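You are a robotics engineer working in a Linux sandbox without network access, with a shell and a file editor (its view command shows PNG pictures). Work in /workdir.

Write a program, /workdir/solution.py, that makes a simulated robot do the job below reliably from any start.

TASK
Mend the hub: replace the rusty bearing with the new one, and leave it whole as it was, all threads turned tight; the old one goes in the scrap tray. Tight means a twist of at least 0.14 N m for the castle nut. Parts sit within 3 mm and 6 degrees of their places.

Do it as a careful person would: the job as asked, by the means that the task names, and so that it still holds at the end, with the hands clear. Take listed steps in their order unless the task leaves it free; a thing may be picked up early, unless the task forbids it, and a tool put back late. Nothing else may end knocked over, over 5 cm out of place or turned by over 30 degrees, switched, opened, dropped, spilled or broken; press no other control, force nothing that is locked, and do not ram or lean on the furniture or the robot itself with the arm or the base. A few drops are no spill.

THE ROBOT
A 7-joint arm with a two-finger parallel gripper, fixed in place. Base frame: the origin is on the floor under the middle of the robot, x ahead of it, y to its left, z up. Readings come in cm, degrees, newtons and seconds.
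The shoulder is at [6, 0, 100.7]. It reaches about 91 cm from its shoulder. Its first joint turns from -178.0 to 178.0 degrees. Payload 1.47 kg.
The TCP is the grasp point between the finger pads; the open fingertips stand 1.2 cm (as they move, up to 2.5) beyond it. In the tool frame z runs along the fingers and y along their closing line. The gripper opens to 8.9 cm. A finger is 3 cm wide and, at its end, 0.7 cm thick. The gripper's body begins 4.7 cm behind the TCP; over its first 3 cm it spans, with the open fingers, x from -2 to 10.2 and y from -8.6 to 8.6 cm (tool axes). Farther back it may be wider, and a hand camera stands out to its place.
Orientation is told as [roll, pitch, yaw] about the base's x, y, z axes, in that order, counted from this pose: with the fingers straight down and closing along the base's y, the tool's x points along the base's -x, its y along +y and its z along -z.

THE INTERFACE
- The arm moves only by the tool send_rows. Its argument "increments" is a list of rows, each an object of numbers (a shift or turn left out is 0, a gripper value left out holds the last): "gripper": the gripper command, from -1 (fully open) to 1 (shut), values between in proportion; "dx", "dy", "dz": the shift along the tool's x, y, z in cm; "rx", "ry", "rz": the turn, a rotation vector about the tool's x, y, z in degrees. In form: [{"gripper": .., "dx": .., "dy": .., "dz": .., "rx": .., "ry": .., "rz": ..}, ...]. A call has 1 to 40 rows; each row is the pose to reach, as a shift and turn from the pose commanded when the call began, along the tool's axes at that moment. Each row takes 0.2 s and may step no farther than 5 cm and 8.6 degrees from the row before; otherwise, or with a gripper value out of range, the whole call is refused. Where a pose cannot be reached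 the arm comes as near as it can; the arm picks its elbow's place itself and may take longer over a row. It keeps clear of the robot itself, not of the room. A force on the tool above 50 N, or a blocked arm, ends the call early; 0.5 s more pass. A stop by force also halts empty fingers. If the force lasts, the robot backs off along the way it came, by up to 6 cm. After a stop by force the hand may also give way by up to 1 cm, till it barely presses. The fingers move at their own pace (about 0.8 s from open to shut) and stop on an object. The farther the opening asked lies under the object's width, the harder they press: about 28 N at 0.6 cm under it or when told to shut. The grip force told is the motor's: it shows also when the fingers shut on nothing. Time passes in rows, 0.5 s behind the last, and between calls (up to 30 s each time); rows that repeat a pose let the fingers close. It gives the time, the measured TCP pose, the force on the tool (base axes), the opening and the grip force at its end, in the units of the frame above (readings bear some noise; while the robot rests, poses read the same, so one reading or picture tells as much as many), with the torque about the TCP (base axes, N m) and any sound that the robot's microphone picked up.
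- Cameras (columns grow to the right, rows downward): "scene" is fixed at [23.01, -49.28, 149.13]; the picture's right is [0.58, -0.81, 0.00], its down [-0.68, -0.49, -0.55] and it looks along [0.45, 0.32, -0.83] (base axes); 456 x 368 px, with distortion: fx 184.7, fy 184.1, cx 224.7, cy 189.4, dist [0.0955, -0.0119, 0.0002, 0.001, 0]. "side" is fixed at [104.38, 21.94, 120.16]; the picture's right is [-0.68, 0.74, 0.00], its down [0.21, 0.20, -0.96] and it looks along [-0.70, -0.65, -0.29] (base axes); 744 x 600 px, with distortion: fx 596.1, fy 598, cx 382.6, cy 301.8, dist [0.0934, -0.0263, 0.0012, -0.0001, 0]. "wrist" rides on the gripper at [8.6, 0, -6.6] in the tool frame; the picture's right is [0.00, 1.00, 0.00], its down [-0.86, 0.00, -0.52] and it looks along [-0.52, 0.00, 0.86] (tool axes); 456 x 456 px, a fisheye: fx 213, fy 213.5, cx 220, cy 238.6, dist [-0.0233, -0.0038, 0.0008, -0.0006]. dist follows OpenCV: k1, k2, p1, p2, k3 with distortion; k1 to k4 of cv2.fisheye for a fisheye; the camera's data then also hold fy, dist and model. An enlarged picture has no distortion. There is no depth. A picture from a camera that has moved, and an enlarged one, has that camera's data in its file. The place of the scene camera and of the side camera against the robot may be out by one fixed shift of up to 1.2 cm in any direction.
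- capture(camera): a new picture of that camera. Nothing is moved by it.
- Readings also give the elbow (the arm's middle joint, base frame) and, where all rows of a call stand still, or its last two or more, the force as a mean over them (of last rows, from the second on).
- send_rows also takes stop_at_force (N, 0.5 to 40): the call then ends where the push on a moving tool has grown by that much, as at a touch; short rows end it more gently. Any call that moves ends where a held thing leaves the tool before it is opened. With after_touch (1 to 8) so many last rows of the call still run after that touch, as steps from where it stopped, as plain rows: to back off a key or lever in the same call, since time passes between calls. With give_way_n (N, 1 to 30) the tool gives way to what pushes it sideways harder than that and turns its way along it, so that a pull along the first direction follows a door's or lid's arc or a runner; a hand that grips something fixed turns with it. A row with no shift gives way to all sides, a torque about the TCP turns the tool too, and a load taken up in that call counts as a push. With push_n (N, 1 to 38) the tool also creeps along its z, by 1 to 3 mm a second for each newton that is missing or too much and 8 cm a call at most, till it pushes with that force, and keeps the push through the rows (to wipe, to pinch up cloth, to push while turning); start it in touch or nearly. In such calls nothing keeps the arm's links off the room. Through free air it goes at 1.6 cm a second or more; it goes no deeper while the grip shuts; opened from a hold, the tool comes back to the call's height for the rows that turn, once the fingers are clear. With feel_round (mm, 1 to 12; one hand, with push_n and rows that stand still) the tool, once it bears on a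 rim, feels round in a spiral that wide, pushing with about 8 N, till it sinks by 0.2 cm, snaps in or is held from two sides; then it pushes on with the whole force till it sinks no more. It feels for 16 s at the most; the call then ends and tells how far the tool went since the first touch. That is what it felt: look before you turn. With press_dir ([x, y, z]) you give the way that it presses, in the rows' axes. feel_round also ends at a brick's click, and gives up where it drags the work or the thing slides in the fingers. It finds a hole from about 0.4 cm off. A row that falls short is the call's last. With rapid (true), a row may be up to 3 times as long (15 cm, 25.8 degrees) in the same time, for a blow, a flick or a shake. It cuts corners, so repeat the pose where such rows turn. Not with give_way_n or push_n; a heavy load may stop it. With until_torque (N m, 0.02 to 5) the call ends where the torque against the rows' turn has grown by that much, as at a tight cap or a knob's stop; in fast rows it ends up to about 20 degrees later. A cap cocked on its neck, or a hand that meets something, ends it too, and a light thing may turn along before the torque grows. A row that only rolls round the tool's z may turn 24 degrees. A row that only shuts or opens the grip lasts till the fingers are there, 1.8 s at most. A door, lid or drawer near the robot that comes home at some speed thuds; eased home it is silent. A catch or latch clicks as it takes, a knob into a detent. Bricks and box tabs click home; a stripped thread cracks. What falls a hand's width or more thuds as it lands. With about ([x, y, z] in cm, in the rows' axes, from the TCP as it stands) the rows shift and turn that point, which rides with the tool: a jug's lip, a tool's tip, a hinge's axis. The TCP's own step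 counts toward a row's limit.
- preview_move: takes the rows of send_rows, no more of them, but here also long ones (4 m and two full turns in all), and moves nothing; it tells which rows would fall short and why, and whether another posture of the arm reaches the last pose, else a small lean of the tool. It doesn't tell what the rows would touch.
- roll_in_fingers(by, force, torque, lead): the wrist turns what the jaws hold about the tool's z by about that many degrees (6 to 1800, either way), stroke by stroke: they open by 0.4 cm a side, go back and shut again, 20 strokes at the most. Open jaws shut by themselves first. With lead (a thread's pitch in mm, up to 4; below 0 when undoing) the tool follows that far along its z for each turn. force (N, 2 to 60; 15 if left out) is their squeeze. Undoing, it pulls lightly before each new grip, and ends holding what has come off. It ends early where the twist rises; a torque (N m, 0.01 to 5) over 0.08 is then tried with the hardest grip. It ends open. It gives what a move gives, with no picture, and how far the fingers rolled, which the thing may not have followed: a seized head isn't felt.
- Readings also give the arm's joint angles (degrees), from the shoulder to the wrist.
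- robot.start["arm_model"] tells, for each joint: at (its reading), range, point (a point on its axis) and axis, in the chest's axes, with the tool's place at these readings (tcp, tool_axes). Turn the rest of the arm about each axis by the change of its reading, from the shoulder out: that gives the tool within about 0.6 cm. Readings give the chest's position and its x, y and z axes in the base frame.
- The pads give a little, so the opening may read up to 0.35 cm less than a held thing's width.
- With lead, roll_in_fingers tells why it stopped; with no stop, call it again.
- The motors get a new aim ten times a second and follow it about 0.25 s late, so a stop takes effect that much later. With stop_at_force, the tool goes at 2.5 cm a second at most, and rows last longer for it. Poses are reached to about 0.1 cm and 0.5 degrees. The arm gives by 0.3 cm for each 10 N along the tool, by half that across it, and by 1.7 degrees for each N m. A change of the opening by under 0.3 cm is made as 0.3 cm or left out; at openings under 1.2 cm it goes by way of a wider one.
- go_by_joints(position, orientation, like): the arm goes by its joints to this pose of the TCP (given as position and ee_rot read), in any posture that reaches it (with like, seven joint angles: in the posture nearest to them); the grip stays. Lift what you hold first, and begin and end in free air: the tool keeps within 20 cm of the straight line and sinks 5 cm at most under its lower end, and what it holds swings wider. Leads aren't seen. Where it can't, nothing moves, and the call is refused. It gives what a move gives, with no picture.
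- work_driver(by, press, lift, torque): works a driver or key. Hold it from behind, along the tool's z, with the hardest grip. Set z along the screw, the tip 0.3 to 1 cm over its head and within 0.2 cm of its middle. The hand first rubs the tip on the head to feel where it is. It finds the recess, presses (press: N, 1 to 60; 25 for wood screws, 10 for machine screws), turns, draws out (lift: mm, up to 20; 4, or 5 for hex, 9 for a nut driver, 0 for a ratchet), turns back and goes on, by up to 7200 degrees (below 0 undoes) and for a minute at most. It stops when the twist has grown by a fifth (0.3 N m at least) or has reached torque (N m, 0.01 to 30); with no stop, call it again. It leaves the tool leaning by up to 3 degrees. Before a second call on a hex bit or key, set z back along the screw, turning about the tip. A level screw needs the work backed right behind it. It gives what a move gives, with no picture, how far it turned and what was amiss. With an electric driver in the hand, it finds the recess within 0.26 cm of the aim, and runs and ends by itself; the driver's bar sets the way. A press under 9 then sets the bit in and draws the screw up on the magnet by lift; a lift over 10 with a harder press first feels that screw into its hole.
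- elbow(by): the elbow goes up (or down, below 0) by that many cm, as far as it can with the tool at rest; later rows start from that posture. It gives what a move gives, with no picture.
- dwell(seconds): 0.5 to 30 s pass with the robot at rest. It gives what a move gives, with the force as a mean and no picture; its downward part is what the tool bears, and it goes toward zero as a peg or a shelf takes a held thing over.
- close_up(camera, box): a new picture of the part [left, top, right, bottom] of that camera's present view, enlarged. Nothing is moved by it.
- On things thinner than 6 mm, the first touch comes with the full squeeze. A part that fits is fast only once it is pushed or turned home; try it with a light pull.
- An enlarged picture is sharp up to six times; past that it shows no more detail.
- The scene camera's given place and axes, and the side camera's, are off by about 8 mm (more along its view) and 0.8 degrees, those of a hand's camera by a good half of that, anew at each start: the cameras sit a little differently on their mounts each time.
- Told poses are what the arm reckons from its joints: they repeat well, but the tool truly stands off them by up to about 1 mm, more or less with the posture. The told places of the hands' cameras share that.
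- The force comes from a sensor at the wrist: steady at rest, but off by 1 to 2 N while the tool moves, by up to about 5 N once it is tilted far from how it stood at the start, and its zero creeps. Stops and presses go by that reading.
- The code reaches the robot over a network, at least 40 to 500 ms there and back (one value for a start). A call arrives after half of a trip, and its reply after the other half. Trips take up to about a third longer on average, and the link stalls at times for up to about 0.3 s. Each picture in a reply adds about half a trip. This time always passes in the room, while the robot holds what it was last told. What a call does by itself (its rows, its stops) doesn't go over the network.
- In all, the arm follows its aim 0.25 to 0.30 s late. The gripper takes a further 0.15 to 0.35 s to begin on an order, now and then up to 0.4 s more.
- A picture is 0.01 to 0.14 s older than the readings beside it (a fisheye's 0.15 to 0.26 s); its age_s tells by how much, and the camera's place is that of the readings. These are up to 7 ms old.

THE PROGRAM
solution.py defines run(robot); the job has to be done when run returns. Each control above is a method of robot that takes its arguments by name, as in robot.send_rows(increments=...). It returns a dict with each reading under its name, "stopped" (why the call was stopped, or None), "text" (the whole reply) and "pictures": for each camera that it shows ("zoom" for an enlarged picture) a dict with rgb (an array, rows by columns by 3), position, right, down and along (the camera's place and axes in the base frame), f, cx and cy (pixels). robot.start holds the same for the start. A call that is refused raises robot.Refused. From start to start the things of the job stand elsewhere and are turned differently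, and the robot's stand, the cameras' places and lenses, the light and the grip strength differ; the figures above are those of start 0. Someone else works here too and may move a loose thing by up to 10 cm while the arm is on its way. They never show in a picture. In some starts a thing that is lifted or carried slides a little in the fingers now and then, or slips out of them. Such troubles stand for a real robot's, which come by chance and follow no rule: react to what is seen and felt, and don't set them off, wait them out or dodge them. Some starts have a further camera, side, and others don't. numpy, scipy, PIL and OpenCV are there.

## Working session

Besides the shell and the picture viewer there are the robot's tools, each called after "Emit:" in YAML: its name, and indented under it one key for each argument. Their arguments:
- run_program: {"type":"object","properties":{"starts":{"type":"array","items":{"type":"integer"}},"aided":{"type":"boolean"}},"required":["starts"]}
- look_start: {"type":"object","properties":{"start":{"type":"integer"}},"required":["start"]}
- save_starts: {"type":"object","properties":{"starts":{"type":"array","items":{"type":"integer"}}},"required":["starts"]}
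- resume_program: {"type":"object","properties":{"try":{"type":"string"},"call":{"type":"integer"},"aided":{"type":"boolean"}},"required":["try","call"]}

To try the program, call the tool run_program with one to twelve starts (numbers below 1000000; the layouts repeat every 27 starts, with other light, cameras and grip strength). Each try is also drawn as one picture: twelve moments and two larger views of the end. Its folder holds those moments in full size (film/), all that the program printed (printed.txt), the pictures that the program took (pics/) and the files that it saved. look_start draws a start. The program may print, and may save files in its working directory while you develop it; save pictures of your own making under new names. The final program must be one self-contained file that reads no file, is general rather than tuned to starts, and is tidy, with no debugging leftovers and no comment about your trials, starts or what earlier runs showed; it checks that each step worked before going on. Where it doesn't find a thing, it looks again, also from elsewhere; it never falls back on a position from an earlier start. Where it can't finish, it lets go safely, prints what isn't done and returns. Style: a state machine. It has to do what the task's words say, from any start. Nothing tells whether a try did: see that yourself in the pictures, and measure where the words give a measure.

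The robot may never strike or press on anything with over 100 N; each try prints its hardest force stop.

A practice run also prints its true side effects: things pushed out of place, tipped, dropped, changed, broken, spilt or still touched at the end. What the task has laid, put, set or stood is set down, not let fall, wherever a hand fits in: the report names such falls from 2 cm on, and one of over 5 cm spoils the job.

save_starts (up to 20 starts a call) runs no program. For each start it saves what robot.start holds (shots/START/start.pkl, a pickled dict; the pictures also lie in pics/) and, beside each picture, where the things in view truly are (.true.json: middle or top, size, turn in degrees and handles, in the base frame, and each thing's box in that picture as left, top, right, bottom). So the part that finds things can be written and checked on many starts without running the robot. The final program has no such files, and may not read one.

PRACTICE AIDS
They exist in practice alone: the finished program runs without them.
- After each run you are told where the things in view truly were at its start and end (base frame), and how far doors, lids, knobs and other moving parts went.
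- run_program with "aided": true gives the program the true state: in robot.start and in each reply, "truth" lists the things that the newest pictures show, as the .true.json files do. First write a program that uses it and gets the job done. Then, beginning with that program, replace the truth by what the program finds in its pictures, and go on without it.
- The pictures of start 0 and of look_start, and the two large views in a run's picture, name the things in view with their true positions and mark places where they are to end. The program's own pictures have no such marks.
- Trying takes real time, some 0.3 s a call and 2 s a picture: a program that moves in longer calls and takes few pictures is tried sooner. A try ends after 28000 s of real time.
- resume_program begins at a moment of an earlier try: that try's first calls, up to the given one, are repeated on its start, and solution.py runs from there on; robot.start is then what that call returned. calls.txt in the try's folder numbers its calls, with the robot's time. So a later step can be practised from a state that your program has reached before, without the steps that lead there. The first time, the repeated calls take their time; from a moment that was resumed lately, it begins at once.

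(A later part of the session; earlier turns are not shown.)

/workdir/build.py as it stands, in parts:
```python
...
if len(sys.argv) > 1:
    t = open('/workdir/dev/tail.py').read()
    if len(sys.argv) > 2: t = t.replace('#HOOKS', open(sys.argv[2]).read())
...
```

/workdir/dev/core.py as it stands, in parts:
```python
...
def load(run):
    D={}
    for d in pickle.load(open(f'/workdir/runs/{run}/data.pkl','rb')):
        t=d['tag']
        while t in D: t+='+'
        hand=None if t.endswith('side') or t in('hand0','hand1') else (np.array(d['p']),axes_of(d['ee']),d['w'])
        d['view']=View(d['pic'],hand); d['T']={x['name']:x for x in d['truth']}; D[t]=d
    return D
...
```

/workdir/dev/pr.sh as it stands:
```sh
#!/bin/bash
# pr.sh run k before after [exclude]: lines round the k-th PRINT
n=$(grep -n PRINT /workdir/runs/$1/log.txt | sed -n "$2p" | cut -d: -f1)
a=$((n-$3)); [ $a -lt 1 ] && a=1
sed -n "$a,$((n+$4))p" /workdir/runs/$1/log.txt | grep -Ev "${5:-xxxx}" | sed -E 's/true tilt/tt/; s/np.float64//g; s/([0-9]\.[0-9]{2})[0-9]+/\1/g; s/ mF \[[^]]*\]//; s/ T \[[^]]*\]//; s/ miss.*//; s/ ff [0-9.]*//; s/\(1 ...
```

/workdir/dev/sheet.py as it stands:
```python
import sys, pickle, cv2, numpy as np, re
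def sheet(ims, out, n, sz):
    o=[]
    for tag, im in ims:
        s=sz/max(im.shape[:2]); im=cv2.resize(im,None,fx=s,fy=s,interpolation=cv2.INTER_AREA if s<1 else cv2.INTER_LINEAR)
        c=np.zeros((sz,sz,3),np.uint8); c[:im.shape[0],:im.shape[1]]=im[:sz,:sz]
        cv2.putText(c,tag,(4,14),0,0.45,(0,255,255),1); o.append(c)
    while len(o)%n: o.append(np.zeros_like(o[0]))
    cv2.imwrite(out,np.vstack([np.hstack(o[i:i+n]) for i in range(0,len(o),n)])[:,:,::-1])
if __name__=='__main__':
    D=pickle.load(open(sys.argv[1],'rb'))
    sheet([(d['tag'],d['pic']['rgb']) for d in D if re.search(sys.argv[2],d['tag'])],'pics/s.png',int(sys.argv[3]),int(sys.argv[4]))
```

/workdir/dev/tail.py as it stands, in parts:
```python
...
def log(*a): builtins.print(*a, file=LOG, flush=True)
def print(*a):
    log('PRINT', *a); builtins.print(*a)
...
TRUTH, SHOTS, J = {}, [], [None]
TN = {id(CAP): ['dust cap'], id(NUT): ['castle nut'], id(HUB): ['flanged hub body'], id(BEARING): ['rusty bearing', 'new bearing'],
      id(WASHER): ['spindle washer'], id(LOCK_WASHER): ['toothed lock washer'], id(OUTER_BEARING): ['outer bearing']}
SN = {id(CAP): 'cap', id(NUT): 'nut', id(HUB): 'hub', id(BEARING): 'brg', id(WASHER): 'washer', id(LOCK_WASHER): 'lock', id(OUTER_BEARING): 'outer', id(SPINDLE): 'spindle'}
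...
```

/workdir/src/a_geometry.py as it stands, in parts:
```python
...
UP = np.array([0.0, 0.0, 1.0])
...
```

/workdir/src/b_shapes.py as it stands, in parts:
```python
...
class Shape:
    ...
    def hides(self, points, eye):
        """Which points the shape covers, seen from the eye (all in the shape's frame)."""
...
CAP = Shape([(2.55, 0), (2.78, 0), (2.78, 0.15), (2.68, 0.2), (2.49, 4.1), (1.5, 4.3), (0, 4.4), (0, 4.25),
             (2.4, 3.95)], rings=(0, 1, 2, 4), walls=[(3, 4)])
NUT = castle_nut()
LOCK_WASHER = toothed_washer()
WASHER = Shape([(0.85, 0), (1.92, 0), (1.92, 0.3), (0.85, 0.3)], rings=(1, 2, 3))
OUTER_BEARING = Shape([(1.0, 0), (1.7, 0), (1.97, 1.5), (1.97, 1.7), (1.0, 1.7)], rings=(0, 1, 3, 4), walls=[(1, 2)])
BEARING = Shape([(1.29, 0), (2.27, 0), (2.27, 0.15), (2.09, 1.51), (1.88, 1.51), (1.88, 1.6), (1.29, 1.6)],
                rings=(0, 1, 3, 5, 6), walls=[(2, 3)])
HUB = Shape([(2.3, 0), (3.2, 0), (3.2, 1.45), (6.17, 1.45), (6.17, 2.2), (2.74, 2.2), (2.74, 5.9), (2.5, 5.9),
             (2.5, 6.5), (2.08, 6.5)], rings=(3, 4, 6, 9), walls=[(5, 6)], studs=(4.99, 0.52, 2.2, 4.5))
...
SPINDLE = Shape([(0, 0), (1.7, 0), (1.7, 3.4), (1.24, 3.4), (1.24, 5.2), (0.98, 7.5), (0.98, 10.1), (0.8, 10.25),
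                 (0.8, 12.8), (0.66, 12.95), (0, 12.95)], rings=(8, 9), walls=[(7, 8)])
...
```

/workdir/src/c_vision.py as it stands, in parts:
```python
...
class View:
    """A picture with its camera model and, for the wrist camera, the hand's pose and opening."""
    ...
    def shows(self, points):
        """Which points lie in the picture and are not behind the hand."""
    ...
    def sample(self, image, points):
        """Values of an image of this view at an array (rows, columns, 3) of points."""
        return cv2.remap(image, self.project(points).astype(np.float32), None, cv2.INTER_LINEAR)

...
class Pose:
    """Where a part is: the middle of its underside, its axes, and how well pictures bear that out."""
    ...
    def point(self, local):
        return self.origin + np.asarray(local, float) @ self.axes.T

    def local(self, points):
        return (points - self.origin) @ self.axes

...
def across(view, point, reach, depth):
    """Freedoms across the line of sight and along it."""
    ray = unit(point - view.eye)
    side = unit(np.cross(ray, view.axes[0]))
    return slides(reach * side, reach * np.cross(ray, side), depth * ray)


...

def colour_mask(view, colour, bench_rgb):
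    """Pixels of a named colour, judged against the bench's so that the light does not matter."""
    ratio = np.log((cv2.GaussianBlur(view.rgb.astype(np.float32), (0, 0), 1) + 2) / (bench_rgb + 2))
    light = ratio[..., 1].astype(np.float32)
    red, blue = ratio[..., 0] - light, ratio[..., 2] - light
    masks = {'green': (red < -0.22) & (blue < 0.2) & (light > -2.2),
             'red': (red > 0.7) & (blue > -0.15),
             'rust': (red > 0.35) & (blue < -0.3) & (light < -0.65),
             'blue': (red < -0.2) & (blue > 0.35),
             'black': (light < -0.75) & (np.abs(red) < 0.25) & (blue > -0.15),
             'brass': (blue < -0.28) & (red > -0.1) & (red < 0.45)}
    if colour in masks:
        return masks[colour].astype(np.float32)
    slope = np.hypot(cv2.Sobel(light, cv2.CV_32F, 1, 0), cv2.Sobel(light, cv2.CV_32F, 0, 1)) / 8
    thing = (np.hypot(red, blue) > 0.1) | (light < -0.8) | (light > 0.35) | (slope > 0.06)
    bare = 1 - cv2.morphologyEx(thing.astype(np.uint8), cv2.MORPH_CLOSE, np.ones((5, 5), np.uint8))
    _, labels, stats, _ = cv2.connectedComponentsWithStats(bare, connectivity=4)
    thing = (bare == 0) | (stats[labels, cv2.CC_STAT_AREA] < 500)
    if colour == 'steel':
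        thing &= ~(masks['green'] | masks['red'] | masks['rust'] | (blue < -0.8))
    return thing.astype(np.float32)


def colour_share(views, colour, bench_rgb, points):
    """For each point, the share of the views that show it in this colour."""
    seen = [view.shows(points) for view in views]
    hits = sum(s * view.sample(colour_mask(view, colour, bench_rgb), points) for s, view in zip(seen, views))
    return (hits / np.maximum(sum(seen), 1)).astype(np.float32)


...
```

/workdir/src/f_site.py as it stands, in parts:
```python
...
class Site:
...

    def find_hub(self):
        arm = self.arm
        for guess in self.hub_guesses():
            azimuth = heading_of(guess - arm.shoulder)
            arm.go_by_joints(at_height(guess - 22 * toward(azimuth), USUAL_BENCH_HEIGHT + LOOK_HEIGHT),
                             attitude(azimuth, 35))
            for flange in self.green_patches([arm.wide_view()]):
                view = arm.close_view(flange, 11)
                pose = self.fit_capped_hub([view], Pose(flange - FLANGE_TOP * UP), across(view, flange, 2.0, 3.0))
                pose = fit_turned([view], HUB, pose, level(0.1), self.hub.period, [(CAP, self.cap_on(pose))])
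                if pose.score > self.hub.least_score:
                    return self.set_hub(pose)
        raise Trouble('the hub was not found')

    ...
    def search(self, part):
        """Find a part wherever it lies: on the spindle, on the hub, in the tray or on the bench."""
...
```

```bash
cd /workdir && W=190 dev/pr.sh 030_start14 1 8 150 '^  (prev)|choose_way dust' | grep -Ev '^ send.*[0-9] $' | head -90
```

```text
 fit check_grasp cap s 0.47 [ 69.22 -26.93 88.65] moved [-0. -0.01 -0.07] tilt 1 yaw -0 err [-0. -0.04 -0.05] tt 0 yaw -135.0 #22
 > go_home t 110.0
 go_b 0 t: 117.2 p [51.6,-9.21,107.94] r [0.0,19.8,135.0] F [-0.4,-0.2,0.0] w 5.47 
 > choose_place [40] ((0.0), 0.0) t 117.2
 < choose_place (array([60.31, -4.39, 73.97]), -45.00)
 > descend [60.31 -4.39 73.97] -45.00 [1] t 117.2
 send 8 t: 120.2 p [58.94,-5.25,94.8] r [0.0,3.5,134.9] F [-0.4,0.0,-0.1] w 4.61 heard: thud stopped in row 6: the held thing left the tool; the commanded pose is now the measured one 
PRINT Trouble with taking the dust cap off: the part slipped out of the fingers
STATE recover the part slipped out of the fingers t 120.2
 > let_go t 120.2
 send 3 t: 122.2 p [58.95,-5.25,94.8] r [-0.1,3.6,134.8] F [-0.4,-0.1,0.1] w 5.8 heard: thud,thud
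 > go_home t 123.5
 go_b 0 t: 127.2 p [51.65,-9.24,107.95] r [0.0,19.7,135.1] F [-0.1,0.3,0.2] w 5.8 
STATE take_cap_off t 127.2
 > pick dust cap 0.0 t 127.2
 > straddle dust cap 0.0 t 127.2
 > search dust cap t 127.2
 > examine dust cap [58.81 -5.39 73.97] t 127.2
 fit best cap s 0.01 [59.02 -7.24 73.54] moved [ 0.2 -1.85 -0.44] tilt 0 yaw 5 err [-62.78 -51.14 73.54] tt 0 yaw -1.0 #23
 fit best cap s 0.01 [58.79 -6.54 77.86] moved [-0.02 -1.15 -0.51] tilt 180 yaw -179 err [-63.01 -50.44 73.46] tt 0 yaw -1.0 #23
 fit best cap s 0.01 [58.58 -5.61 76.72] moved [ 1.45 -1.63 0. ] tilt 90 yaw -38 err [-61.49 -50.86 74.52] tt 0 yaw -1.0 #23
 fit best cap s 0.01 [58.58 -5.61 76.72] moved [0.01 0. 0.01] tilt 90 yaw 35 err [-61.48 -50.86 74.52] tt 0 yaw -1.0 #23
 < examine False
 > survey t 138.2
 > see_tray [4] t 164.0
 < see_tray True
 tray [ 48.11 -42.6 73.97] 39.80 {'name': 'scrap', 'top': [47.7, -42.9, 74.4], 'size': [12.4, 10.4], 'yaw': -140.0}
 > likely_places dust cap steel t 164.0
 < likely_places [[71.3, -9.9, 74.4], [78.3, -3.4, 74.4], [49.3, -16.9, 74.4], [51.3, 17.1, 74.4], [25.3, -8.9, 74.4], [69.8, 6.6, 74.4]]
 > examine dust cap [71.31 -9.89 74.37] t 164.0
 fit best cap s 0.12 [71.89 -9.32 74.52] moved [0.58 0.57 0.15] tilt 0 yaw -2 err [-49.91 -53.22 74.52] tt 0 yaw -1.0 #29
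 fit best cap s 0.09 [71.94 -9.31 77.94] moved [ 0.63 0.58 -0.83] tilt 180 yaw -174 err [-49.86 -53.21 73.54] tt 0 yaw -1.0 #29
 fit best cap s 0.15 [ 74.04 -11.34 76.8 ] moved [ 1.04 -0.04 -0.31] tilt 90 yaw 137 err [-49.38 -53.75 74.6 ] tt 0 yaw -1.0 #29
 fit best cap s 0.16 [ 74.03 -11.28 76.65] moved [-0.01 0.06 -0.15] tilt 89 yaw -158 err [-49.4 -53.71 74.5 ] tt 0 yaw -1.0 #29
 < examine False
 > examine dust cap [78.31 -3.39 74.37] t 175.3
 fit best cap s 0.06 [78.68 -2.64 74.41] moved [0.37 0.75 0.03] tilt 0 yaw 2 err [-43.12 -46.54 74.41] tt 0 yaw -1.0 #31
 fit best cap s 0.04 [78.48 -2.55 78.2 ] moved [ 0.17 0.84 -0.57] tilt 180 yaw -173 err [-43.32 -46.45 73.8 ] tt 0 yaw -1.0 #31
 fit best cap s 0.11 [75.1 -1.62 77.59] moved [-1.53 0.36 0.47] tilt 90 yaw -43 err [-45.09 -47.01 75.39] tt 0 yaw -1.0 #31
 fit best cap s 0.22 [75.43 -1.79 77.32] moved [ 0.33 -0.17 -0.27] tilt 84 yaw -40 err [-44.83 -47.24 75.35] tt 0 yaw -1.0 #31
 < examine False
 > examine dust cap [ 49.31 -16.89 74.37] t 187.6
 fit best cap s 0.10 [ 48.21 -17.22 74.41] moved [-1.1 -0.32 0.04] tilt 0 yaw 1 err [-73.59 -61.12 74.41] tt 0 yaw -1.0 #33
 fit best cap s 0.14 [ 48.23 -17.02 78.43] moved [-1.08 -0.13 -0.34] tilt 180 yaw -178 err [-73.57 -60.92 74.03] tt 0 yaw -1.0 #33
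 fit best cap s 0.19 [ 49.2 -18.41 77.61] moved [-1.79 -0.11 0.5 ] tilt 90 yaw 131 err [-74.04 -60.65 75.41] tt 0 yaw -1.0 #33
 fit best cap s 0.21 [ 48.98 -18.35 77.86] moved [-0.22 0.06 0.26] tilt 82 yaw 152 err [-74.26 -60.61 75.97] tt 0 yaw -1.0 #33
 < examine False
 > examine dust cap [51.31 17.11 74.37] t 201.0
 < examine False
 > survey ((-30, 0, 6, 24, 24), (0, 0, 30, 16, 24), (0, 0, 30, -16, 24 t 201.0
 > see_tray [7] t 220.0
 < see_tray True
 tray [ 47.91 -42.75 73.97] 40.23 {'name': 'scrap', 'top': [47.7, -42.9, 74.4], 'size': [12.4, 10.4], 'yaw': -140.0}
 > likely_places dust cap steel t 220.0
 < likely_places [[71.8, -9.4, 74.4], [78.3, -3.4, 74.4], [49.3, -16.4, 74.4], [50.8, 17.1, 74.4], [69.8, 7.6, 74.4], [70.8, 2.1, 74.4]]
 > examine dust cap [69.81 7.61 74.37] t 220.0
 fit best cap s 0.20 [70.62 5.68 73.89] moved [ 0.81 -1.93 -0.49] tilt 0 yaw 2 err [-51.18 -38.22 73.89] tt 0 yaw -1.0 #38
 fit best cap s 0.11 [71.87 6.13 78.31] moved [ 2.06 -1.48 -0.46] tilt 180 yaw 175 err [-49.93 -37.77 73.91] tt 0 yaw -1.0 #38
 fit best cap s 0.14 [70.25 7.13 77.28] moved [ 2.12 -1.89 0.17] tilt 90 yaw -41 err [-49.9 -38.22 75.08] tt 0 yaw -1.0 #38
 fit best cap s 0.19 [70.63 5.57 74.1 ] moved [ 0.01 -0.11 0.22] tilt 13 yaw 1 err [-50.71 -38.5 74.05] tt 0 yaw -1.0 #38
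 < examine False
 > examine dust cap [70.81 2.11 74.37] t 235.8
 fit best cap s 0.13 [71.53 3.4 74.57] moved [0.72 1.29 0.2 ] tilt 0 yaw 0 err [-50.27 -40.5 74.57] tt 0 yaw -1.0 #40
 fit best cap s 0.10 [71.6 3.18 78.17] moved [ 0.79 1.07 -0.61] tilt 180 yaw -176 err [-50.2 -40.72 73.77] tt 0 yaw -1.0 #40
 fit best cap s 0.25 [70.12 0.97 76.8 ] moved [ 0.41 0.76 -0.31] tilt 90 yaw 55 err [-50.42 -41.13 74.6 ] tt 0 yaw -1.0 #40
 fit best cap s 0.26 [70.15 0.96 76.63] moved [ 0.02 -0. -0.17] tilt 89 yaw -2 err [-50.4 -41.13 74.47] tt 0 yaw -1.0 #40
 < examine True
 < choose_way Way(heading=325.29, tilt=0, spare=1.6)
 fit fit_turned cap s 0.23 [70.88 1.36 76.63] moved [0.73 0.4 0. ] tilt 89 yaw -6 err [-49.54 -40.83 74.47] tt 0 yaw -1.0 #42
 > search dust cap t 260.9
 > examine dust cap [70.31 1.11 73.97] t 260.9
 fit best cap s 0.14 [71.36 3.5 73.98] moved [1.05 2.4 0.01] tilt 0 yaw -2 err [-50.44 -40.4 73.98] tt 0 yaw -1.0 #43
 fit best cap s 0.11 [71.58 3.02 78.33] moved [ 1.27 1.92 -0.04] tilt 180 yaw -175 err [-50.22 -40.88 73.93] tt 0 yaw -1.0 #43
 fit best cap s 0.15 [69.94 0.79 76.74] moved [0.73 1.58 0.03] tilt 90 yaw 54 err [-50.55 -41.34 74.54] tt 0 yaw -1.0 #43
 fit best cap s 0.27 [70.16 0.77 77.05] moved [ 0.22 -0.01 0.3 ] tilt 86 yaw 7 err [-50.4 -41.32 74.99] tt 0 yaw -1.0 #43
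 < examine True
 < choose_way Way(heading=145.42, tilt=0, spare=0.8)
 fit fit_turned cap s 0.07 [69.93 1.49 77.05] moved [-0.23 0.72 0. ] tilt 86 yaw -2 err [-50.36 -40.82 74.99] tt 0 yaw -1.0 #45
 > search dust cap t 287.7
 > examine dust cap [70.31 0.61 73.97] t 287.7
 fit best cap s 0.14 [71.49 3.29 74.73] moved [1.18 2.69 0.76] tilt 0 yaw 3 err [-50.31 -40.61 74.73] tt 0 yaw -1.0 #46
 fit best cap s 0.04 [68.2 0.72 78.2 ] moved [-2.11 0.11 -0.17] tilt 180 yaw 175 err [-53.6 -43.18 73.8 ] tt 0 yaw -1.0 #46
 fit best cap s 0.15 [73.48 1.66 76.64] moved [ 1.1 1.81 -0.07] tilt 90 yaw 147 err [-50.17 -41.03 74.44] tt 0 yaw -1.0 #46
 fit best cap s 0.20 [73.69 1.46 76.7 ] moved [ 0.21 -0.2 0.06] tilt 83 yaw 157 err [-49.92 -41.22 74.77] tt 0 yaw -1.0 #46
 < examine False
 > survey t 307.6
 > see_tray [4] t 333.8
 < see_tray True
 tray [ 48.19 -42.57 73.97] 40.23 {'name': 'scrap', 'top': [47.7, -42.9, 74.4], 'size': [12.4, 10.4], 'yaw': -140.0}
 > likely_places dust cap steel t 333.8
```

```bash
cd /workdir && cat dev/show.py | head -30; python dev/show.py 030_start26 map 62-63 64 && cp pics/s.png pics/s1.png; python dev/show.py 030_start14 map 24-25 40-41 2 && python -c "
import cv2,numpy as np
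a=cv2.imread('pics/s1.png');b=cv2.imread('pics/s.png');w=max(a.shape[1],b.shape[1])
f=lambda x:np.pad(x,((0,0),(0,w-x.shape[1]),(0,0)))
cv2.imwrite('pics/s.png',np.vstack([f(a),f(b)]))"
```

```text
import sys,pickle,cv2,numpy as np
# show.py run list-of-numbers|a-b|map
d=pickle.load(open(f'/workdir/runs/{sys.argv[1]}/shots.pkl','rb'))
ims=[]
for a in sys.argv[2:]:
    if a=='map':
        h=d['heights']; ims.append(cv2.resize(cv2.applyColorMap(np.clip(h[::-1,::-1]*18+(h[::-1,::-1]>0)*20,0,255).astype(np.uint8),cv2.COLORMAP_TURBO),(300,300),interpolation=cv2.INTER_NEAREST)); continue
    r=range(int(a.split('-')[0]),int(a.split('-')[-1])+1)
    ims+=[cv2.resize(cv2.imdecode(np.frombuffer(d['ims'][i],np.uint8),1),(300,300)) for i in r if i<len(d['ims'])]
n=min(5,len(ims))
while len(ims)%n: ims.append(np.zeros_like(ims[0]))
cv2.imwrite('/workdir/pics/s.png',np.vstack([np.hstack(ims[i:i+n]) for i in range(0,len(ims),n)]))
```

View /workdir/pics/s.png

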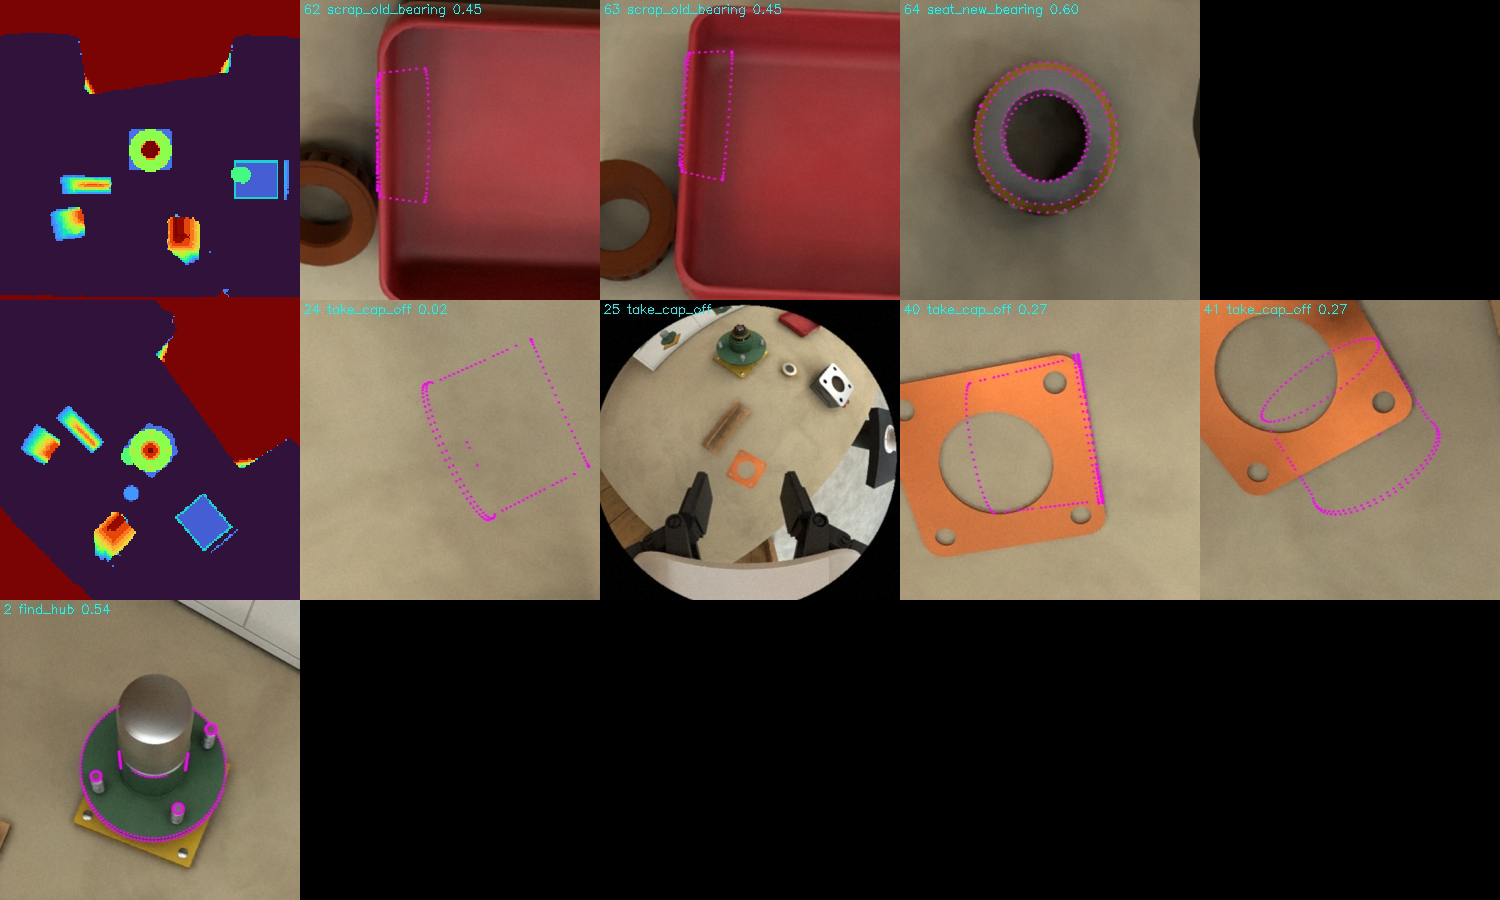

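```bash
cd /workdir && cat dev/core.py | head -20; cat > /tmp/k.py <<'EOF'
import pickle,glob,re,numpy as np
from scipy.spatial.transform import Rotation as R
d=pickle.load(open(sorted(glob.glob('/workdir/shots/*/start.pkl'))[0],'rb'));M=d['arm_model']
def fk(q):
    rot=np.eye(3);sh=np.zeros(3);pts=[]
    for a,p,ax,at in zip(q,M['point'],M['axis'],M['at']):
        pts.append(rot@p+sh)
        r=R.from_rotvec((a-at)*np.array(ax)/np.linalg.norm(ax),degrees=True).as_matrix()
        sh=sh+rot@(p-r@p);rot=rot@r
    c=np.array(d['chest position'])
    return rot@M['tcp']+sh+c, rot@np.array(M['tool_axes']).T, np.array(pts)+c
np.set_printoptions(precision=1,suppress=True,linewidth=200)
if __name__=='__main__':
    for q in ([29.7,-10.2,-17.1,125.1,116.6,-51.5,-86.2],[29.0,38.8,-116.9,107.7,33.9,92.1,-3.0],[0,0,0,100,0,60,0],[0,-30,0,110,0,60,0],[0,-20,0,90,0,60,0]):
        p,a,_=fk(q);print(q,p,a[:,2]*10)
    for q0,q1 in (([29.7,-10.2,-17.1,125.1,116.6,-51.5,-86.2],[-16,-22,0,126,0,55,-30]),([29.0,38.8,-116.9,107.7,33.9,92.1,-3.0],[-63,-24,0,126,0,56,30])):
        print([ (fk(np.array(q0)*(1-s)+s*np.array(q1))[0]).round().tolist() for s in np.linspace(0,1,7)])
EOF
python /tmp/k.py; grep -h "go_b" runs/0[23]*/log.txt | sed -E 's/.* j \[([^]]*)\].*/\1/' | awk -F, '{print int($3/15)*15, int($5/15)*15}' | sort -n | uniq -c | sort -rn | head -20
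```

```text
import pickle, sys
for f in ('a_geometry','b_shapes','c_vision'): exec(open('/workdir/src/%s.py'%f).read())
from sheet import sheet
def load(run):
    D={}
    for d in pickle.load(open(f'/workdir/runs/{run}/data.pkl','rb')):
        t=d['tag']
        while t in D: t+='+'
        hand=None if t.endswith('side') or t in('hand0','hand1') else (np.array(d['p']),axes_of(d['ee']),d['w'])
        d['view']=View(d['pic'],hand); d['T']={x['name']:x for x in d['truth']}; D[t]=d
    return D
def overlay(view, items, scale=2, others=(), gamma=0.8):
    im=cv2.resize((255*(view.rgb/255.)**gamma).astype(np.uint8),None,fx=scale,fy=scale,interpolation=cv2.INTER_CUBIC)
    for shape,pose in items:
        pts,_=visible_edges(view,shape,pose,others)
        for u,v in (view.project(pts)+0.5)*scale-0.5: cv2.circle(im,(int(round(u*16)),int(round(v*16))),20,(255,0,255),-1,cv2.LINE_AA,4)
    return im
def topview(view, c, half, n=456):
    g=np.linspace(-half,half,n); X=np.stack(np.broadcast_arrays(c[0]+g[None,:],c[1]-g[:,None],c[2]),-1)
    return view.sample(view.rgb,X)
[29.7, -10.2, -17.1, 125.1, 116.6, -51.5, -86.2] [ 48.3 -12.8 107.9] [ 5.5 -5.6 -6.2]
[29.0, 38.8, -116.9, 107.7, 33.9, 92.1, -3.0] [ 25.  -37.8 107.9] [ -0.   0. -10.]
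[0, 0, 0, 100, 0, 60, 0] [ 61.9  -0.  111.1] [ 3.4  0.  -9.4]
[0, -30, 0, 110, 0, 60, 0] [ 50.   -0.  128.3] [ 6.4  0.  -7.7]
[0, -20, 0, 90, 0, 60, 0] [ 54.2  -0.  139. ] [ 7.7 -0.  -6.4]
[[48.0, -13.0, 108.0], [56.0, -14.0, 114.0], [61.0, -11.0, 119.0], [62.0, -8.0, 121.0], [61.0, -6.0, 119.0], [57.0, -7.0, 113.0], [49.0, -12.0, 109.0]]
[[25.0, -38.0, 108.0], [22.0, -40.0, 99.0], [21.0, -40.0, 94.0], [22.0, -39.0, 93.0], [24.0, -40.0, 96.0], [25.0, -40.0, 103.0], [26.0, -39.0, 110.0]]
     44 15 0
     29 0 0
     25 30 0
     14 30 30
      7 -15 -15
      4 -30 -30
      3 15 15
      1 15 30
      1 0 -15
      1 -45 0
```

```bash
cd /workdir && cat > /tmp/k2.py <<'EOF'
import sys; sys.path.insert(0,'/tmp')
from k import *
Q=[]
for f in glob.glob('/workdir/runs/0[23]*/log.txt'):
    for l in open(f):
        m=re.search(r' p \[([^]]*)\].* j \[([^]]*)\]',l)
        if m:
            p=eval(m[1]);q=np.array(eval(m[2]))
            if p[2]>91.5 and max(abs(q[2]),abs(q[4]))>45: Q.append((p,q))
Q=Q[::max(1,len(Q)//500)]
print(len(Q))
for U in ([-25,0,100,0,60,0],[-35,0,95,0,70,0],[-30,0,80,0,80,0]):
    out=[]
    for p,q in Q:
        u=np.array([np.degrees(np.arctan2(p[1],p[0]-6))]+U)
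        zs=[];far=0
        for s in np.linspace(0,1,13):
            t,a,pts=fk(q+s*(u-q)); zs.append(min(t[2],pts[4:,2].min()-6)); far=max(far,np.hypot(t[0]-6,t[1]))
        out.append((min(zs)-p[2],far))
    out=np.array(out);print(U,fk([0]+U)[0],'dip pct',np.percentile(out[:,0],[0,1,5,20,50]),'far',np.percentile(out[:,1],[50,95,100]))
    for i in np.argsort(out[:,0])[:3]: print('  ',Q[i],out[i])
EOF
python /tmp/k2.py
```

```text
659
[-25, 0, 100, 0, 60, 0] [ 52.3  -0.  133.7] dip pct [-27.9 -13.8  -3.8  -0.   -0. ] far [57.8 68.9 77.3]
   ((38.1, 10.13, 108.0), array([-116.4,   87. ,  129.5,  155.9,  -36.7,   52.2,  -18.9])) [-27.9  52.2]
   ((41.78, -11.72, 96.13), array([-151.3,   81. ,  106.7,  167.4,  -94. ,   36. ,   28.9])) [-23.5  52.6]
   ((44.67, -16.19, 108.01), array([-140.9,   55.4,  143. ,  148.9,  -81.7,   65.5,   81.3])) [-20.7  51. ]
[-35, 0, 95, 0, 70, 0] [ 43.1  -0.  141.5] dip pct [-26.4 -12.7  -3.4  -0.   -0. ] far [57.8 68.9 77.3]
   ((38.1, 10.13, 108.0), array([-116.4,   87. ,  129.5,  155.9,  -36.7,   52.2,  -18.9])) [-26.4  49.5]
   ((41.78, -11.72, 96.13), array([-151.3,   81. ,  106.7,  167.4,  -94. ,   36. ,   28.9])) [-22.7  50.5]
   ((44.67, -16.19, 108.01), array([-140.9,   55.4,  143. ,  148.9,  -81.7,   65.5,   81.3])) [-18.7  48.4]
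[-30, 0, 80, 0, 80, 0] [ 41.   -0.  146.6] dip pct [-24.3 -10.9  -1.6  -0.   -0. ] far [59.  69.5 77.3]
   ((38.1, 10.13, 108.0), array([-116.4,   87. ,  129.5,  155.9,  -36.7,   52.2,  -18.9])) [-24.3  51.3]
   ((41.78, -11.72, 96.13), array([-151.3,   81. ,  106.7,  167.4,  -94. ,   36. ,   28.9])) [-21.8  52.4]
   ((44.67, -16.19, 108.01), array([-140.9,   55.4,  143. ,  148.9,  -81.7,   65.5,   81.3])) [-16.1  50.2]
```

```bash
cd /workdir && cat > dev/scores.py <<'EOF'
import re,glob,sys,collections,numpy as np
S=collections.defaultdict(list)
for f in sum((glob.glob(f'/workdir/runs/{g}*/log.txt') for g in sys.argv[1:]),[]):
    last=None; rows=[]
    for l in open(f):
        m=re.match(r' +fit (\w+) (\w+) s ([-\d.]+) .* tilt (\d+) yaw \S+ err \[(.*?)\] true tilt (\S+) .*#(\d+)',l)
        if m: rows.append((m[7],m[1]=='check_grasp',m[2],float(m[3]),int(m[4]),np.linalg.norm([float(x) for x in m[5].split()])))
    best={}
    for r in rows:
        k=(r[0],r[2])
        if k not in best or r[3]>best[k][3]: best[k]=r
    for n,held,sh,s,t,e in best.values():
        S[sh,'held' if held else 'free',('up' if t<30 else 'side' if t<150 else 'inv') if e<0.7 else 'NEG'].append(s)
for k in sorted(S): print(k,len(S[k]),np.percentile(S[k],[0,5,50,95,100]).round(2))
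EOF
python dev/scores.py 028 030
```

```text
('brg', 'free', 'NEG') 27 [0.05 0.07 0.26 0.42 0.45]
('brg', 'free', 'inv') 1 [0.17 0.17 0.17 0.17 0.17]
('brg', 'free', 'up') 78 [0.15 0.34 0.59 0.7  0.75]
('brg', 'held', 'NEG') 2 [0.12 0.12 0.15 0.18 0.18]
('brg', 'held', 'up') 158 [0.15 0.29 0.52 0.68 0.73]
('cap', 'free', 'NEG') 40 [0.   0.08 0.21 0.28 0.32]
('cap', 'free', 'up') 52 [0.33 0.37 0.46 0.56 0.56]
('cap', 'held', 'up') 95 [0.38 0.42 0.47 0.52 0.6 ]
('hub', 'free', 'NEG') 41 [0.48 0.48 0.57 0.65 0.66]
('hub', 'free', 'up') 126 [0.37 0.44 0.53 0.62 0.68]
('hub', 'held', 'up') 142 [0.41 0.43 0.47 0.51 0.53]
('lock', 'free', 'up') 35 [0.44 0.49 0.57 0.64 0.66]
('nut', 'free', 'NEG') 5 [0.01 0.01 0.01 0.07 0.08]
('nut', 'free', 'inv') 2 [0.26 0.26 0.26 0.26 0.26]
('nut', 'free', 'side') 2 [0.37 0.37 0.38 0.38 0.38]
('nut', 'free', 'up') 102 [0.23 0.26 0.3  0.37 0.39]
('nut', 'held', 'NEG') 3 [0.13 0.13 0.16 0.18 0.18]
('nut', 'held', 'side') 1 [0.45 0.45 0.45 0.45 0.45]
('nut', 'held', 'up') 97 [0.2  0.24 0.3  0.38 0.5 ]
('washer', 'free', 'up') 35 [0.36 0.38 0.43 0.62 0.63]
```

```bash
cd /workdir && cat > dev/off.py <<'EOF'
import pickle, sys, glob
for f in sorted(glob.glob('/workdir/src/*.py')): exec(open(f).read())
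SH = dict(cap=CAP, nut=NUT, hub=HUB, brg=BEARING, washer=WASHER, lock=LOCK_WASHER, outer=OUTER_BEARING, spindle=SPINDLE)
TN = dict(cap=['dust cap'], nut=['castle nut'], hub=['flanged hub body'], brg=['rusty bearing', 'new bearing'], washer=['spindle washer'], lock=['toothed lock washer'], outer=['outer bearing'])
np.set_printoptions(precision=2, suppress=True, linewidth=200)
def load(run):
    d = pickle.load(open(f'/workdir/runs/{run}/shots.pkl', 'rb'))
    def view(i):
        x = d['views'][i]; v = View.__new__(View); v.__dict__.update(x['state']); v.edge_maps = {}
        v.rgb = cv2.imdecode(np.frombuffer(x['png'], np.uint8), 1); return v
    d['view'] = view
    return d
EOF
cat > /tmp/c1.py <<'EOF'
import sys; sys.path.insert(0,'/workdir/dev')
from off import *
def silhouette(view, shape, pose):
    middle = pose.point(shape.height / 2 * UP)
    side, down, depth = (f[:3] for f in across(view, middle, 1.3 * shape.radius, shape.radius + shape.height))
    steps = np.linspace(-1, 1, 21)
    points = (middle + depth + steps[:, None, None] * side + steps[:, None] * down).reshape(-1, 3)
    return points[shape.hides(pose.local(points), pose.local(view.eye))]
COL={'dust cap':'steel','castle nut':'black','flanged hub body':'green','rusty bearing':'rust','new bearing':'steel','spindle washer':'brass','toothed lock washer':'blue'}
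S=collections.defaultdict(list)
for r in sorted(glob.glob('/workdir/runs/0[23][08]_*/shots.pkl')):
    r=r.split('/')[-2]
    if r<'028':continue
    d=load(r)
    for i,x in enumerate(d['views']):
        if not x['fits'] or x['tag']=='find_hub': continue
        sh,o,a,s=max(x['fits'],key=lambda f:f[3])
        if sh=='spindle':continue
        v=d['view'](i)
        if v.hand[2]<2*SH[sh].radius+0.05 and np.linalg.norm(v.hand[0]-o)<8 and not (sh=='hub' and v.hand[2]>5.7):continue
        p=Pose(o,a);c=p.point(SH[sh].height/2*UP)
        ts=[(np.linalg.norm(c-x['truth'][n]['centre']),n) for n in TN[sh] if n in x['truth']]
        e,n=min(ts) if ts else (99,TN[sh][-1])
        pts=silhouette(v,SH[sh],p); pts=pts[v.shows(pts)]
        if len(pts)<10: print('few',r,i,sh);continue
        for name in TN[sh]:
            sc=colour_share([v],COL[name],d['bench_rgb'],pts[None]).mean()
            S[name,e<0.7 and n==name].append((round(float(sc),2),round(s,2),r[2:].replace('_start','/'),i))
for k in sorted(S):
    L=sorted(S[k]); print(k,len(L),np.percentile([l[0] for l in L],[0,5,50,95,100]))
    print('   ',L[:5] if k[1] else [l for l in L[::-1] if l[1]>0.2][:6])
    if k[1]: print('    low score',sorted(L,key=lambda l:l[1])[:4])
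EOF
python /tmp/c1.py
```

```text
('castle nut', np.False_) 8 [0. 0. 0. 0. 0.]
    []
('castle nut', True) 98 [0.62 0.67 0.85 1.   1.  ]
    [(0.62, 0.32, '0/22', 28), (0.63, 0.27, '8/4', 28), (0.64, 0.38, '0/8', 102), (0.66, 0.28, '0/8', 28), (0.66, 0.29, '0/15', 28)]
    low score [(0.79, 0.23, '8/3', 92), (0.76, 0.25, '0/15', 26), (0.77, 0.25, '8/5', 82), (0.83, 0.26, '0/15', 32)]
('dust cap', np.False_) 71 [0.   0.08 0.59 0.97 1.  ]
    [(1.0, 0.23, '0/14', 71), (1.0, 0.22, '0/14', 32), (0.99, 0.24, '0/14', 117), (0.97, 0.24, '0/14', 118), (0.97, 0.21, '0/14', 34), (0.97, 0.21, '0/14', 33)]
('dust cap', True) 46 [0.4  0.59 0.73 0.88 0.92]
    [(0.4, 0.56, '0/22', 90), (0.5, 0.52, '0/15', 90), (0.58, 0.51, '8/5', 91), (0.63, 0.55, '8/3', 101), (0.63, 0.56, '0/11', 101)]
    low score [(0.7, 0.33, '8/5', 83), (0.7, 0.34, '8/5', 25), (0.72, 0.35, '8/3', 93), (0.69, 0.38, '8/9', 25)]
('flanged hub body', True) 52 [0.62 0.66 0.72 0.81 0.82]
    [(0.62, 0.49, '8/1', 57), (0.63, 0.48, '8/1', 38), (0.66, 0.44, '8/9', 38), (0.66, 0.47, '8/9', 62), (0.67, 0.46, '8/4', 57)]
    low score [(0.69, 0.37, '8/3', 38), (0.69, 0.39, '8/3', 67), (0.72, 0.41, '8/5', 38), (0.72, 0.41, '8/5', 57)]
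('new bearing', False) 73 [0.   0.02 0.31 0.97 1.  ]
    [(0.96, 0.26, '0/7', 105), (0.91, 0.26, '0/7', 106), (0.89, 0.3, '0/7', 59), (0.89, 0.3, '0/7', 58), (0.84, 0.31, '0/7', 95), (0.68, 0.43, '0/7', 69)]
('new bearing', True) 53 [0.34 0.49 0.76 0.95 0.96]
    [(0.34, 0.61, '0/26', 20), (0.41, 0.65, '0/22', 20), (0.48, 0.58, '0/15', 56), (0.49, 0.17, '0/7', 104), (0.49, 0.6, '0/11', 67)]
    low score [(0.56, 0.15, '0/7', 80), (0.58, 0.15, '0/7', 81), (0.49, 0.17, '0/7', 104), (0.51, 0.17, '0/7', 103)]
('rusty bearing', False) 98 [0.   0.   0.   0.06 0.75]
    [(0.75, 0.28, '0/15', 40), (0.11, 0.3, '0/7', 59), (0.09, 0.26, '0/7', 106), (0.05, 0.67, '8/4', 56), (0.05, 0.66, '8/9', 61), (0.04, 0.69, '8/1', 56)]
('rusty bearing', True) 28 [0.49 0.64 0.89 0.93 0.94]
    [(0.49, 0.38, '0/26', 44), (0.64, 0.35, '8/1', 40), (0.65, 0.37, '0/26', 40), (0.65, 0.39, '0/22', 40), (0.66, 0.34, '0/8', 40)]
    low score [(0.77, 0.26, '0/7', 40), (0.69, 0.3, '8/9', 40), (0.66, 0.34, '0/8', 40), (0.64, 0.35, '8/1', 40)]
('spindle washer', True) 10 [0.43 0.43 0.44 0.46 0.46]
    [(0.43, 0.62, '8/4', 70), (0.44, 0.52, '0/15', 70), (0.44, 0.54, '8/5', 71), (0.44, 0.55, '8/3', 81), (0.44, 0.6, '0/26', 89)]
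    low score [(0.44, 0.52, '0/15', 70), (0.45, 0.53, '0/11', 81), (0.44, 0.54, '8/5', 71), (0.46, 0.54, '0/22', 70)]
('toothed lock washer', True) 30 [0.62 0.63 0.83 0.91 0.94]
    [(0.62, 0.57, '8/5', 72), (0.63, 0.53, '0/15', 71), (0.63, 0.56, '0/22', 71), (0.64, 0.55, '0/11', 82), (0.64, 0.56, '8/3', 82)]
    low score [(0.85, 0.44, '8/9', 69), (0.91, 0.51, '0/26', 85), (0.82, 0.52, '8/9', 71), (0.63, 0.53, '0/15', 71)]
```

```bash
cd /workdir && grep -n "#40$" -B2 -A10 runs/030_start15/log.txt | grep -v send | cut -c1-170; grep -h "#40$" runs/030_start7/log.txt runs/030_start22/log.txt| cut -c1-170; python dev/show.py 030_start15 39-41 && cp pics/s.png pics/s1.png; python dev/show.py 030_start7 58 69 80 95 105 && python -c "
import cv2,numpy as np
a=cv2.imread('pics/s1.png');b=cv2.imread('pics/s.png');w=max(a.shape[1],b.shape[1])
f=lambda x:np.pad(x,((0,0),(0,w-x.shape[1]),(0,0)))
cv2.imwrite('pics/s.png',np.vstack([f(a),f(b)]))"
```

```text
204:    fit fit_turned brg s 0.281 [68.04 25.11 78.34] moved [-0.    0.1   0.93] tilt 0 yaw 0 err [0.04 0.11 0.94] true tilt 0 yaw -90.0 #40
205- > choose_way rusty bearing 0.0 t 420.8
206- < choose_way Way(heading=np.float64(0.08725852421658686), tilt=52.0, spare=1.6)
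    fit fit_turned brg s 0.263 [ 65.7  -30.59  77.47] moved [-0.04 -0.04  0.1 ] tilt 0 yaw 0 err [-0.   -0.19  0.07] true tilt 0 yaw -134.0 #40
    fit fit_turned brg s 0.393 [ 69.28 -26.95  77.33] moved [-0.03 -0.03 -0.03] tilt 0 yaw 0 err [ 0.08 -0.05 -0.07] true tilt 0 yaw -135.0 #40
```

View /workdir/pics/s.png

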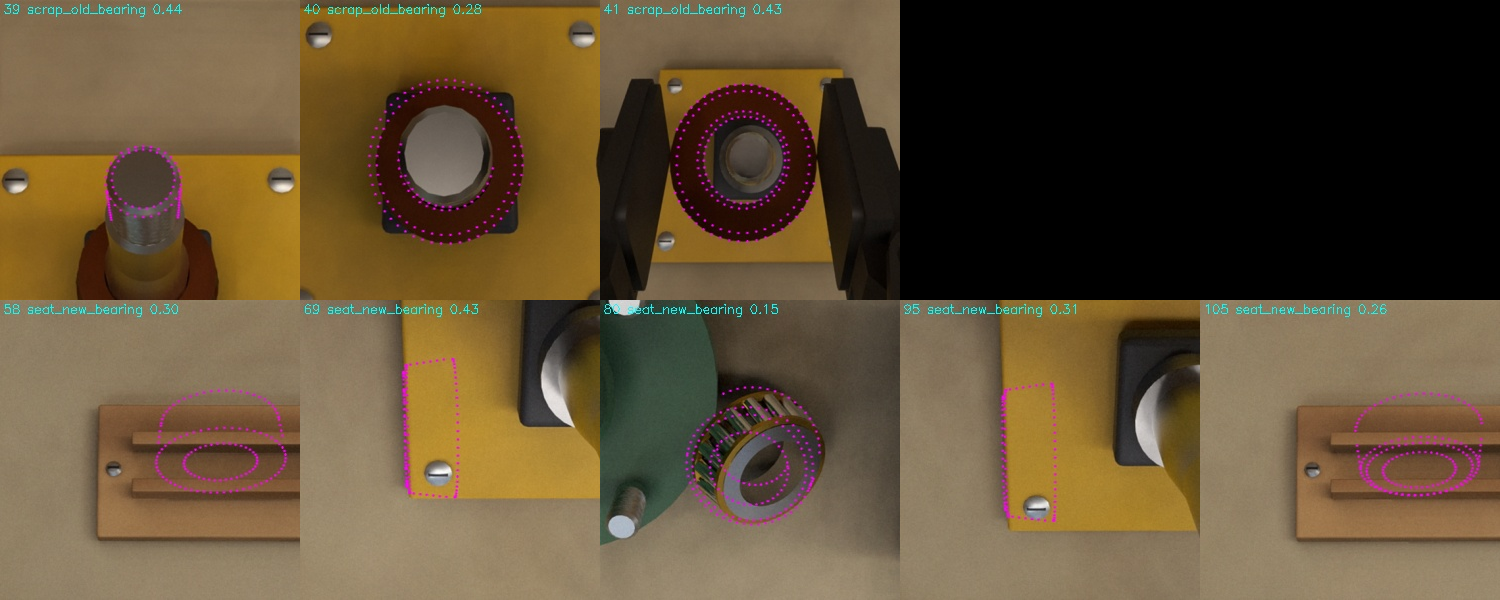

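```bash
cd /workdir && cat > /tmp/c2.py <<'EOF'
exec(open('/tmp/c1.py').read().split("S=coll")[0])
S=collections.defaultdict(list)
for r in sorted(glob.glob('/workdir/runs/0[23][08]_*/shots.pkl')):
    r=r.split('/')[-2]
    if r<'028':continue
    d=load(r)
    for i,x in enumerate(d['views']):
        if not x['fits'] or x['tag']=='find_hub': continue
        sh,o,a,s=max(x['fits'],key=lambda f:f[3])
        if sh not in('cap','brg') or 'scrap' in x['tag']:continue
        v=d['view'](i)
        if v.hand[2]<2*SH[sh].radius+0.05 and np.linalg.norm(v.hand[0]-o)<8:continue
        p=Pose(o,a);c=p.point(SH[sh].height/2*UP)
        n=TN[sh][-1]; e=np.linalg.norm(c-x['truth'][n]['centre'])
        pts=silhouette(v,SH[sh],p); pts=pts[v.shows(pts)][None]
        ratio=np.log((cv2.GaussianBlur(v.rgb.astype(np.float32),(0,0),1)+2)/(d['bench_rgb']+2))
        q=v.sample(ratio.astype(np.float32),pts)[0]; red,blue=q[:,0]-q[:,1],q[:,2]-q[:,1]
        th=v.sample(colour_mask(v,'steel',d['bench_rgb']),pts)[0]>0.5
        S[n,e<0.7].append((round(float((th&(blue-red>-0.12)).mean()),2),round(float((th&(blue-red>0)).mean()),2),round(float(np.median(red)),2),round(float(np.median(blue)),2),round(s,2),r[2:].replace('_start','/'),i))
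for k in sorted(S):
    L=sorted(S[k]); print(k,len(L),np.percentile([l[0] for l in L],[0,5,50,95,100]))
    for l in (L[:5] if k[1] else [l for l in L[::-1] if l[4]>0.24][:9]): print('   ',l)
EOF
python /tmp/c2.py
```

```text
('dust cap', np.False_) 71 [0.   0.   0.01 0.76 0.92]
    (0.1, 0.08, -0.14, -0.12, 0.32, '0/14', 133)
    (0.1, 0.08, -0.41, -0.1, 0.3, '0/14', 120)
    (0.07, 0.07, -0.37, -0.01, 0.32, '0/14', 132)
    (0.06, 0.05, -0.37, -0.01, 0.3, '0/14', 119)
    (0.03, 0.03, 0.08, -0.92, 0.28, '0/14', 134)
    (0.02, 0.0, 0.46, -0.33, 0.26, '0/14', 79)
    (0.02, 0.0, 0.45, -0.33, 0.26, '0/14', 97)
    (0.01, 0.0, 0.46, -0.33, 0.27, '0/14', 61)
    (0.01, 0.0, 0.45, -0.32, 0.27, '0/14', 43)
('dust cap', np.True_) 46 [0.38 0.59 0.71 0.88 0.91]
    (0.38, 0.38, -0.03, 0.05, 0.56, '0/22', 90)
    (0.47, 0.46, -0.05, 0.06, 0.52, '0/15', 90)
    (0.58, 0.56, -0.04, 0.08, 0.51, '8/5', 91)
    (0.61, 0.59, -0.04, 0.1, 0.56, '0/11', 101)
    (0.63, 0.62, -0.04, 0.1, 0.55, '8/3', 101)
('new bearing', np.False_) 39 [0.   0.   0.02 0.57 0.84]
    (0.64, 0.6, -0.05, 0.14, 0.4, '0/7', 113)
    (0.56, 0.56, -0.06, 0.16, 0.4, '0/7', 112)
    (0.08, 0.08, 0.13, -0.82, 0.41, '0/7', 92)
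    (0.08, 0.08, 0.12, -0.78, 0.43, '0/7', 69)
    (0.08, 0.07, 0.12, -0.75, 0.31, '0/7', 95)
    (0.05, 0.04, 0.15, -1.19, 0.41, '0/7', 93)
    (0.04, 0.04, 0.15, -1.22, 0.43, '0/7', 70)
    (0.03, 0.03, 0.12, -0.77, 0.32, '0/7', 72)
    (0.0, 0.0, 0.21, -0.18, 0.3, '0/7', 58)
('new bearing', np.True_) 53 [0.1  0.16 0.56 0.69 0.73]
    (0.1, 0.06, 0.03, -0.01, 0.61, '0/26', 20)
    (0.14, 0.09, 0.05, -0.01, 0.65, '0/22', 20)
    (0.15, 0.14, 0.12, -0.44, 0.63, '0/22', 56)
    (0.16, 0.15, 0.1, -0.42, 0.58, '0/15', 56)
    (0.19, 0.17, 0.12, -0.41, 0.6, '0/11', 67)
```

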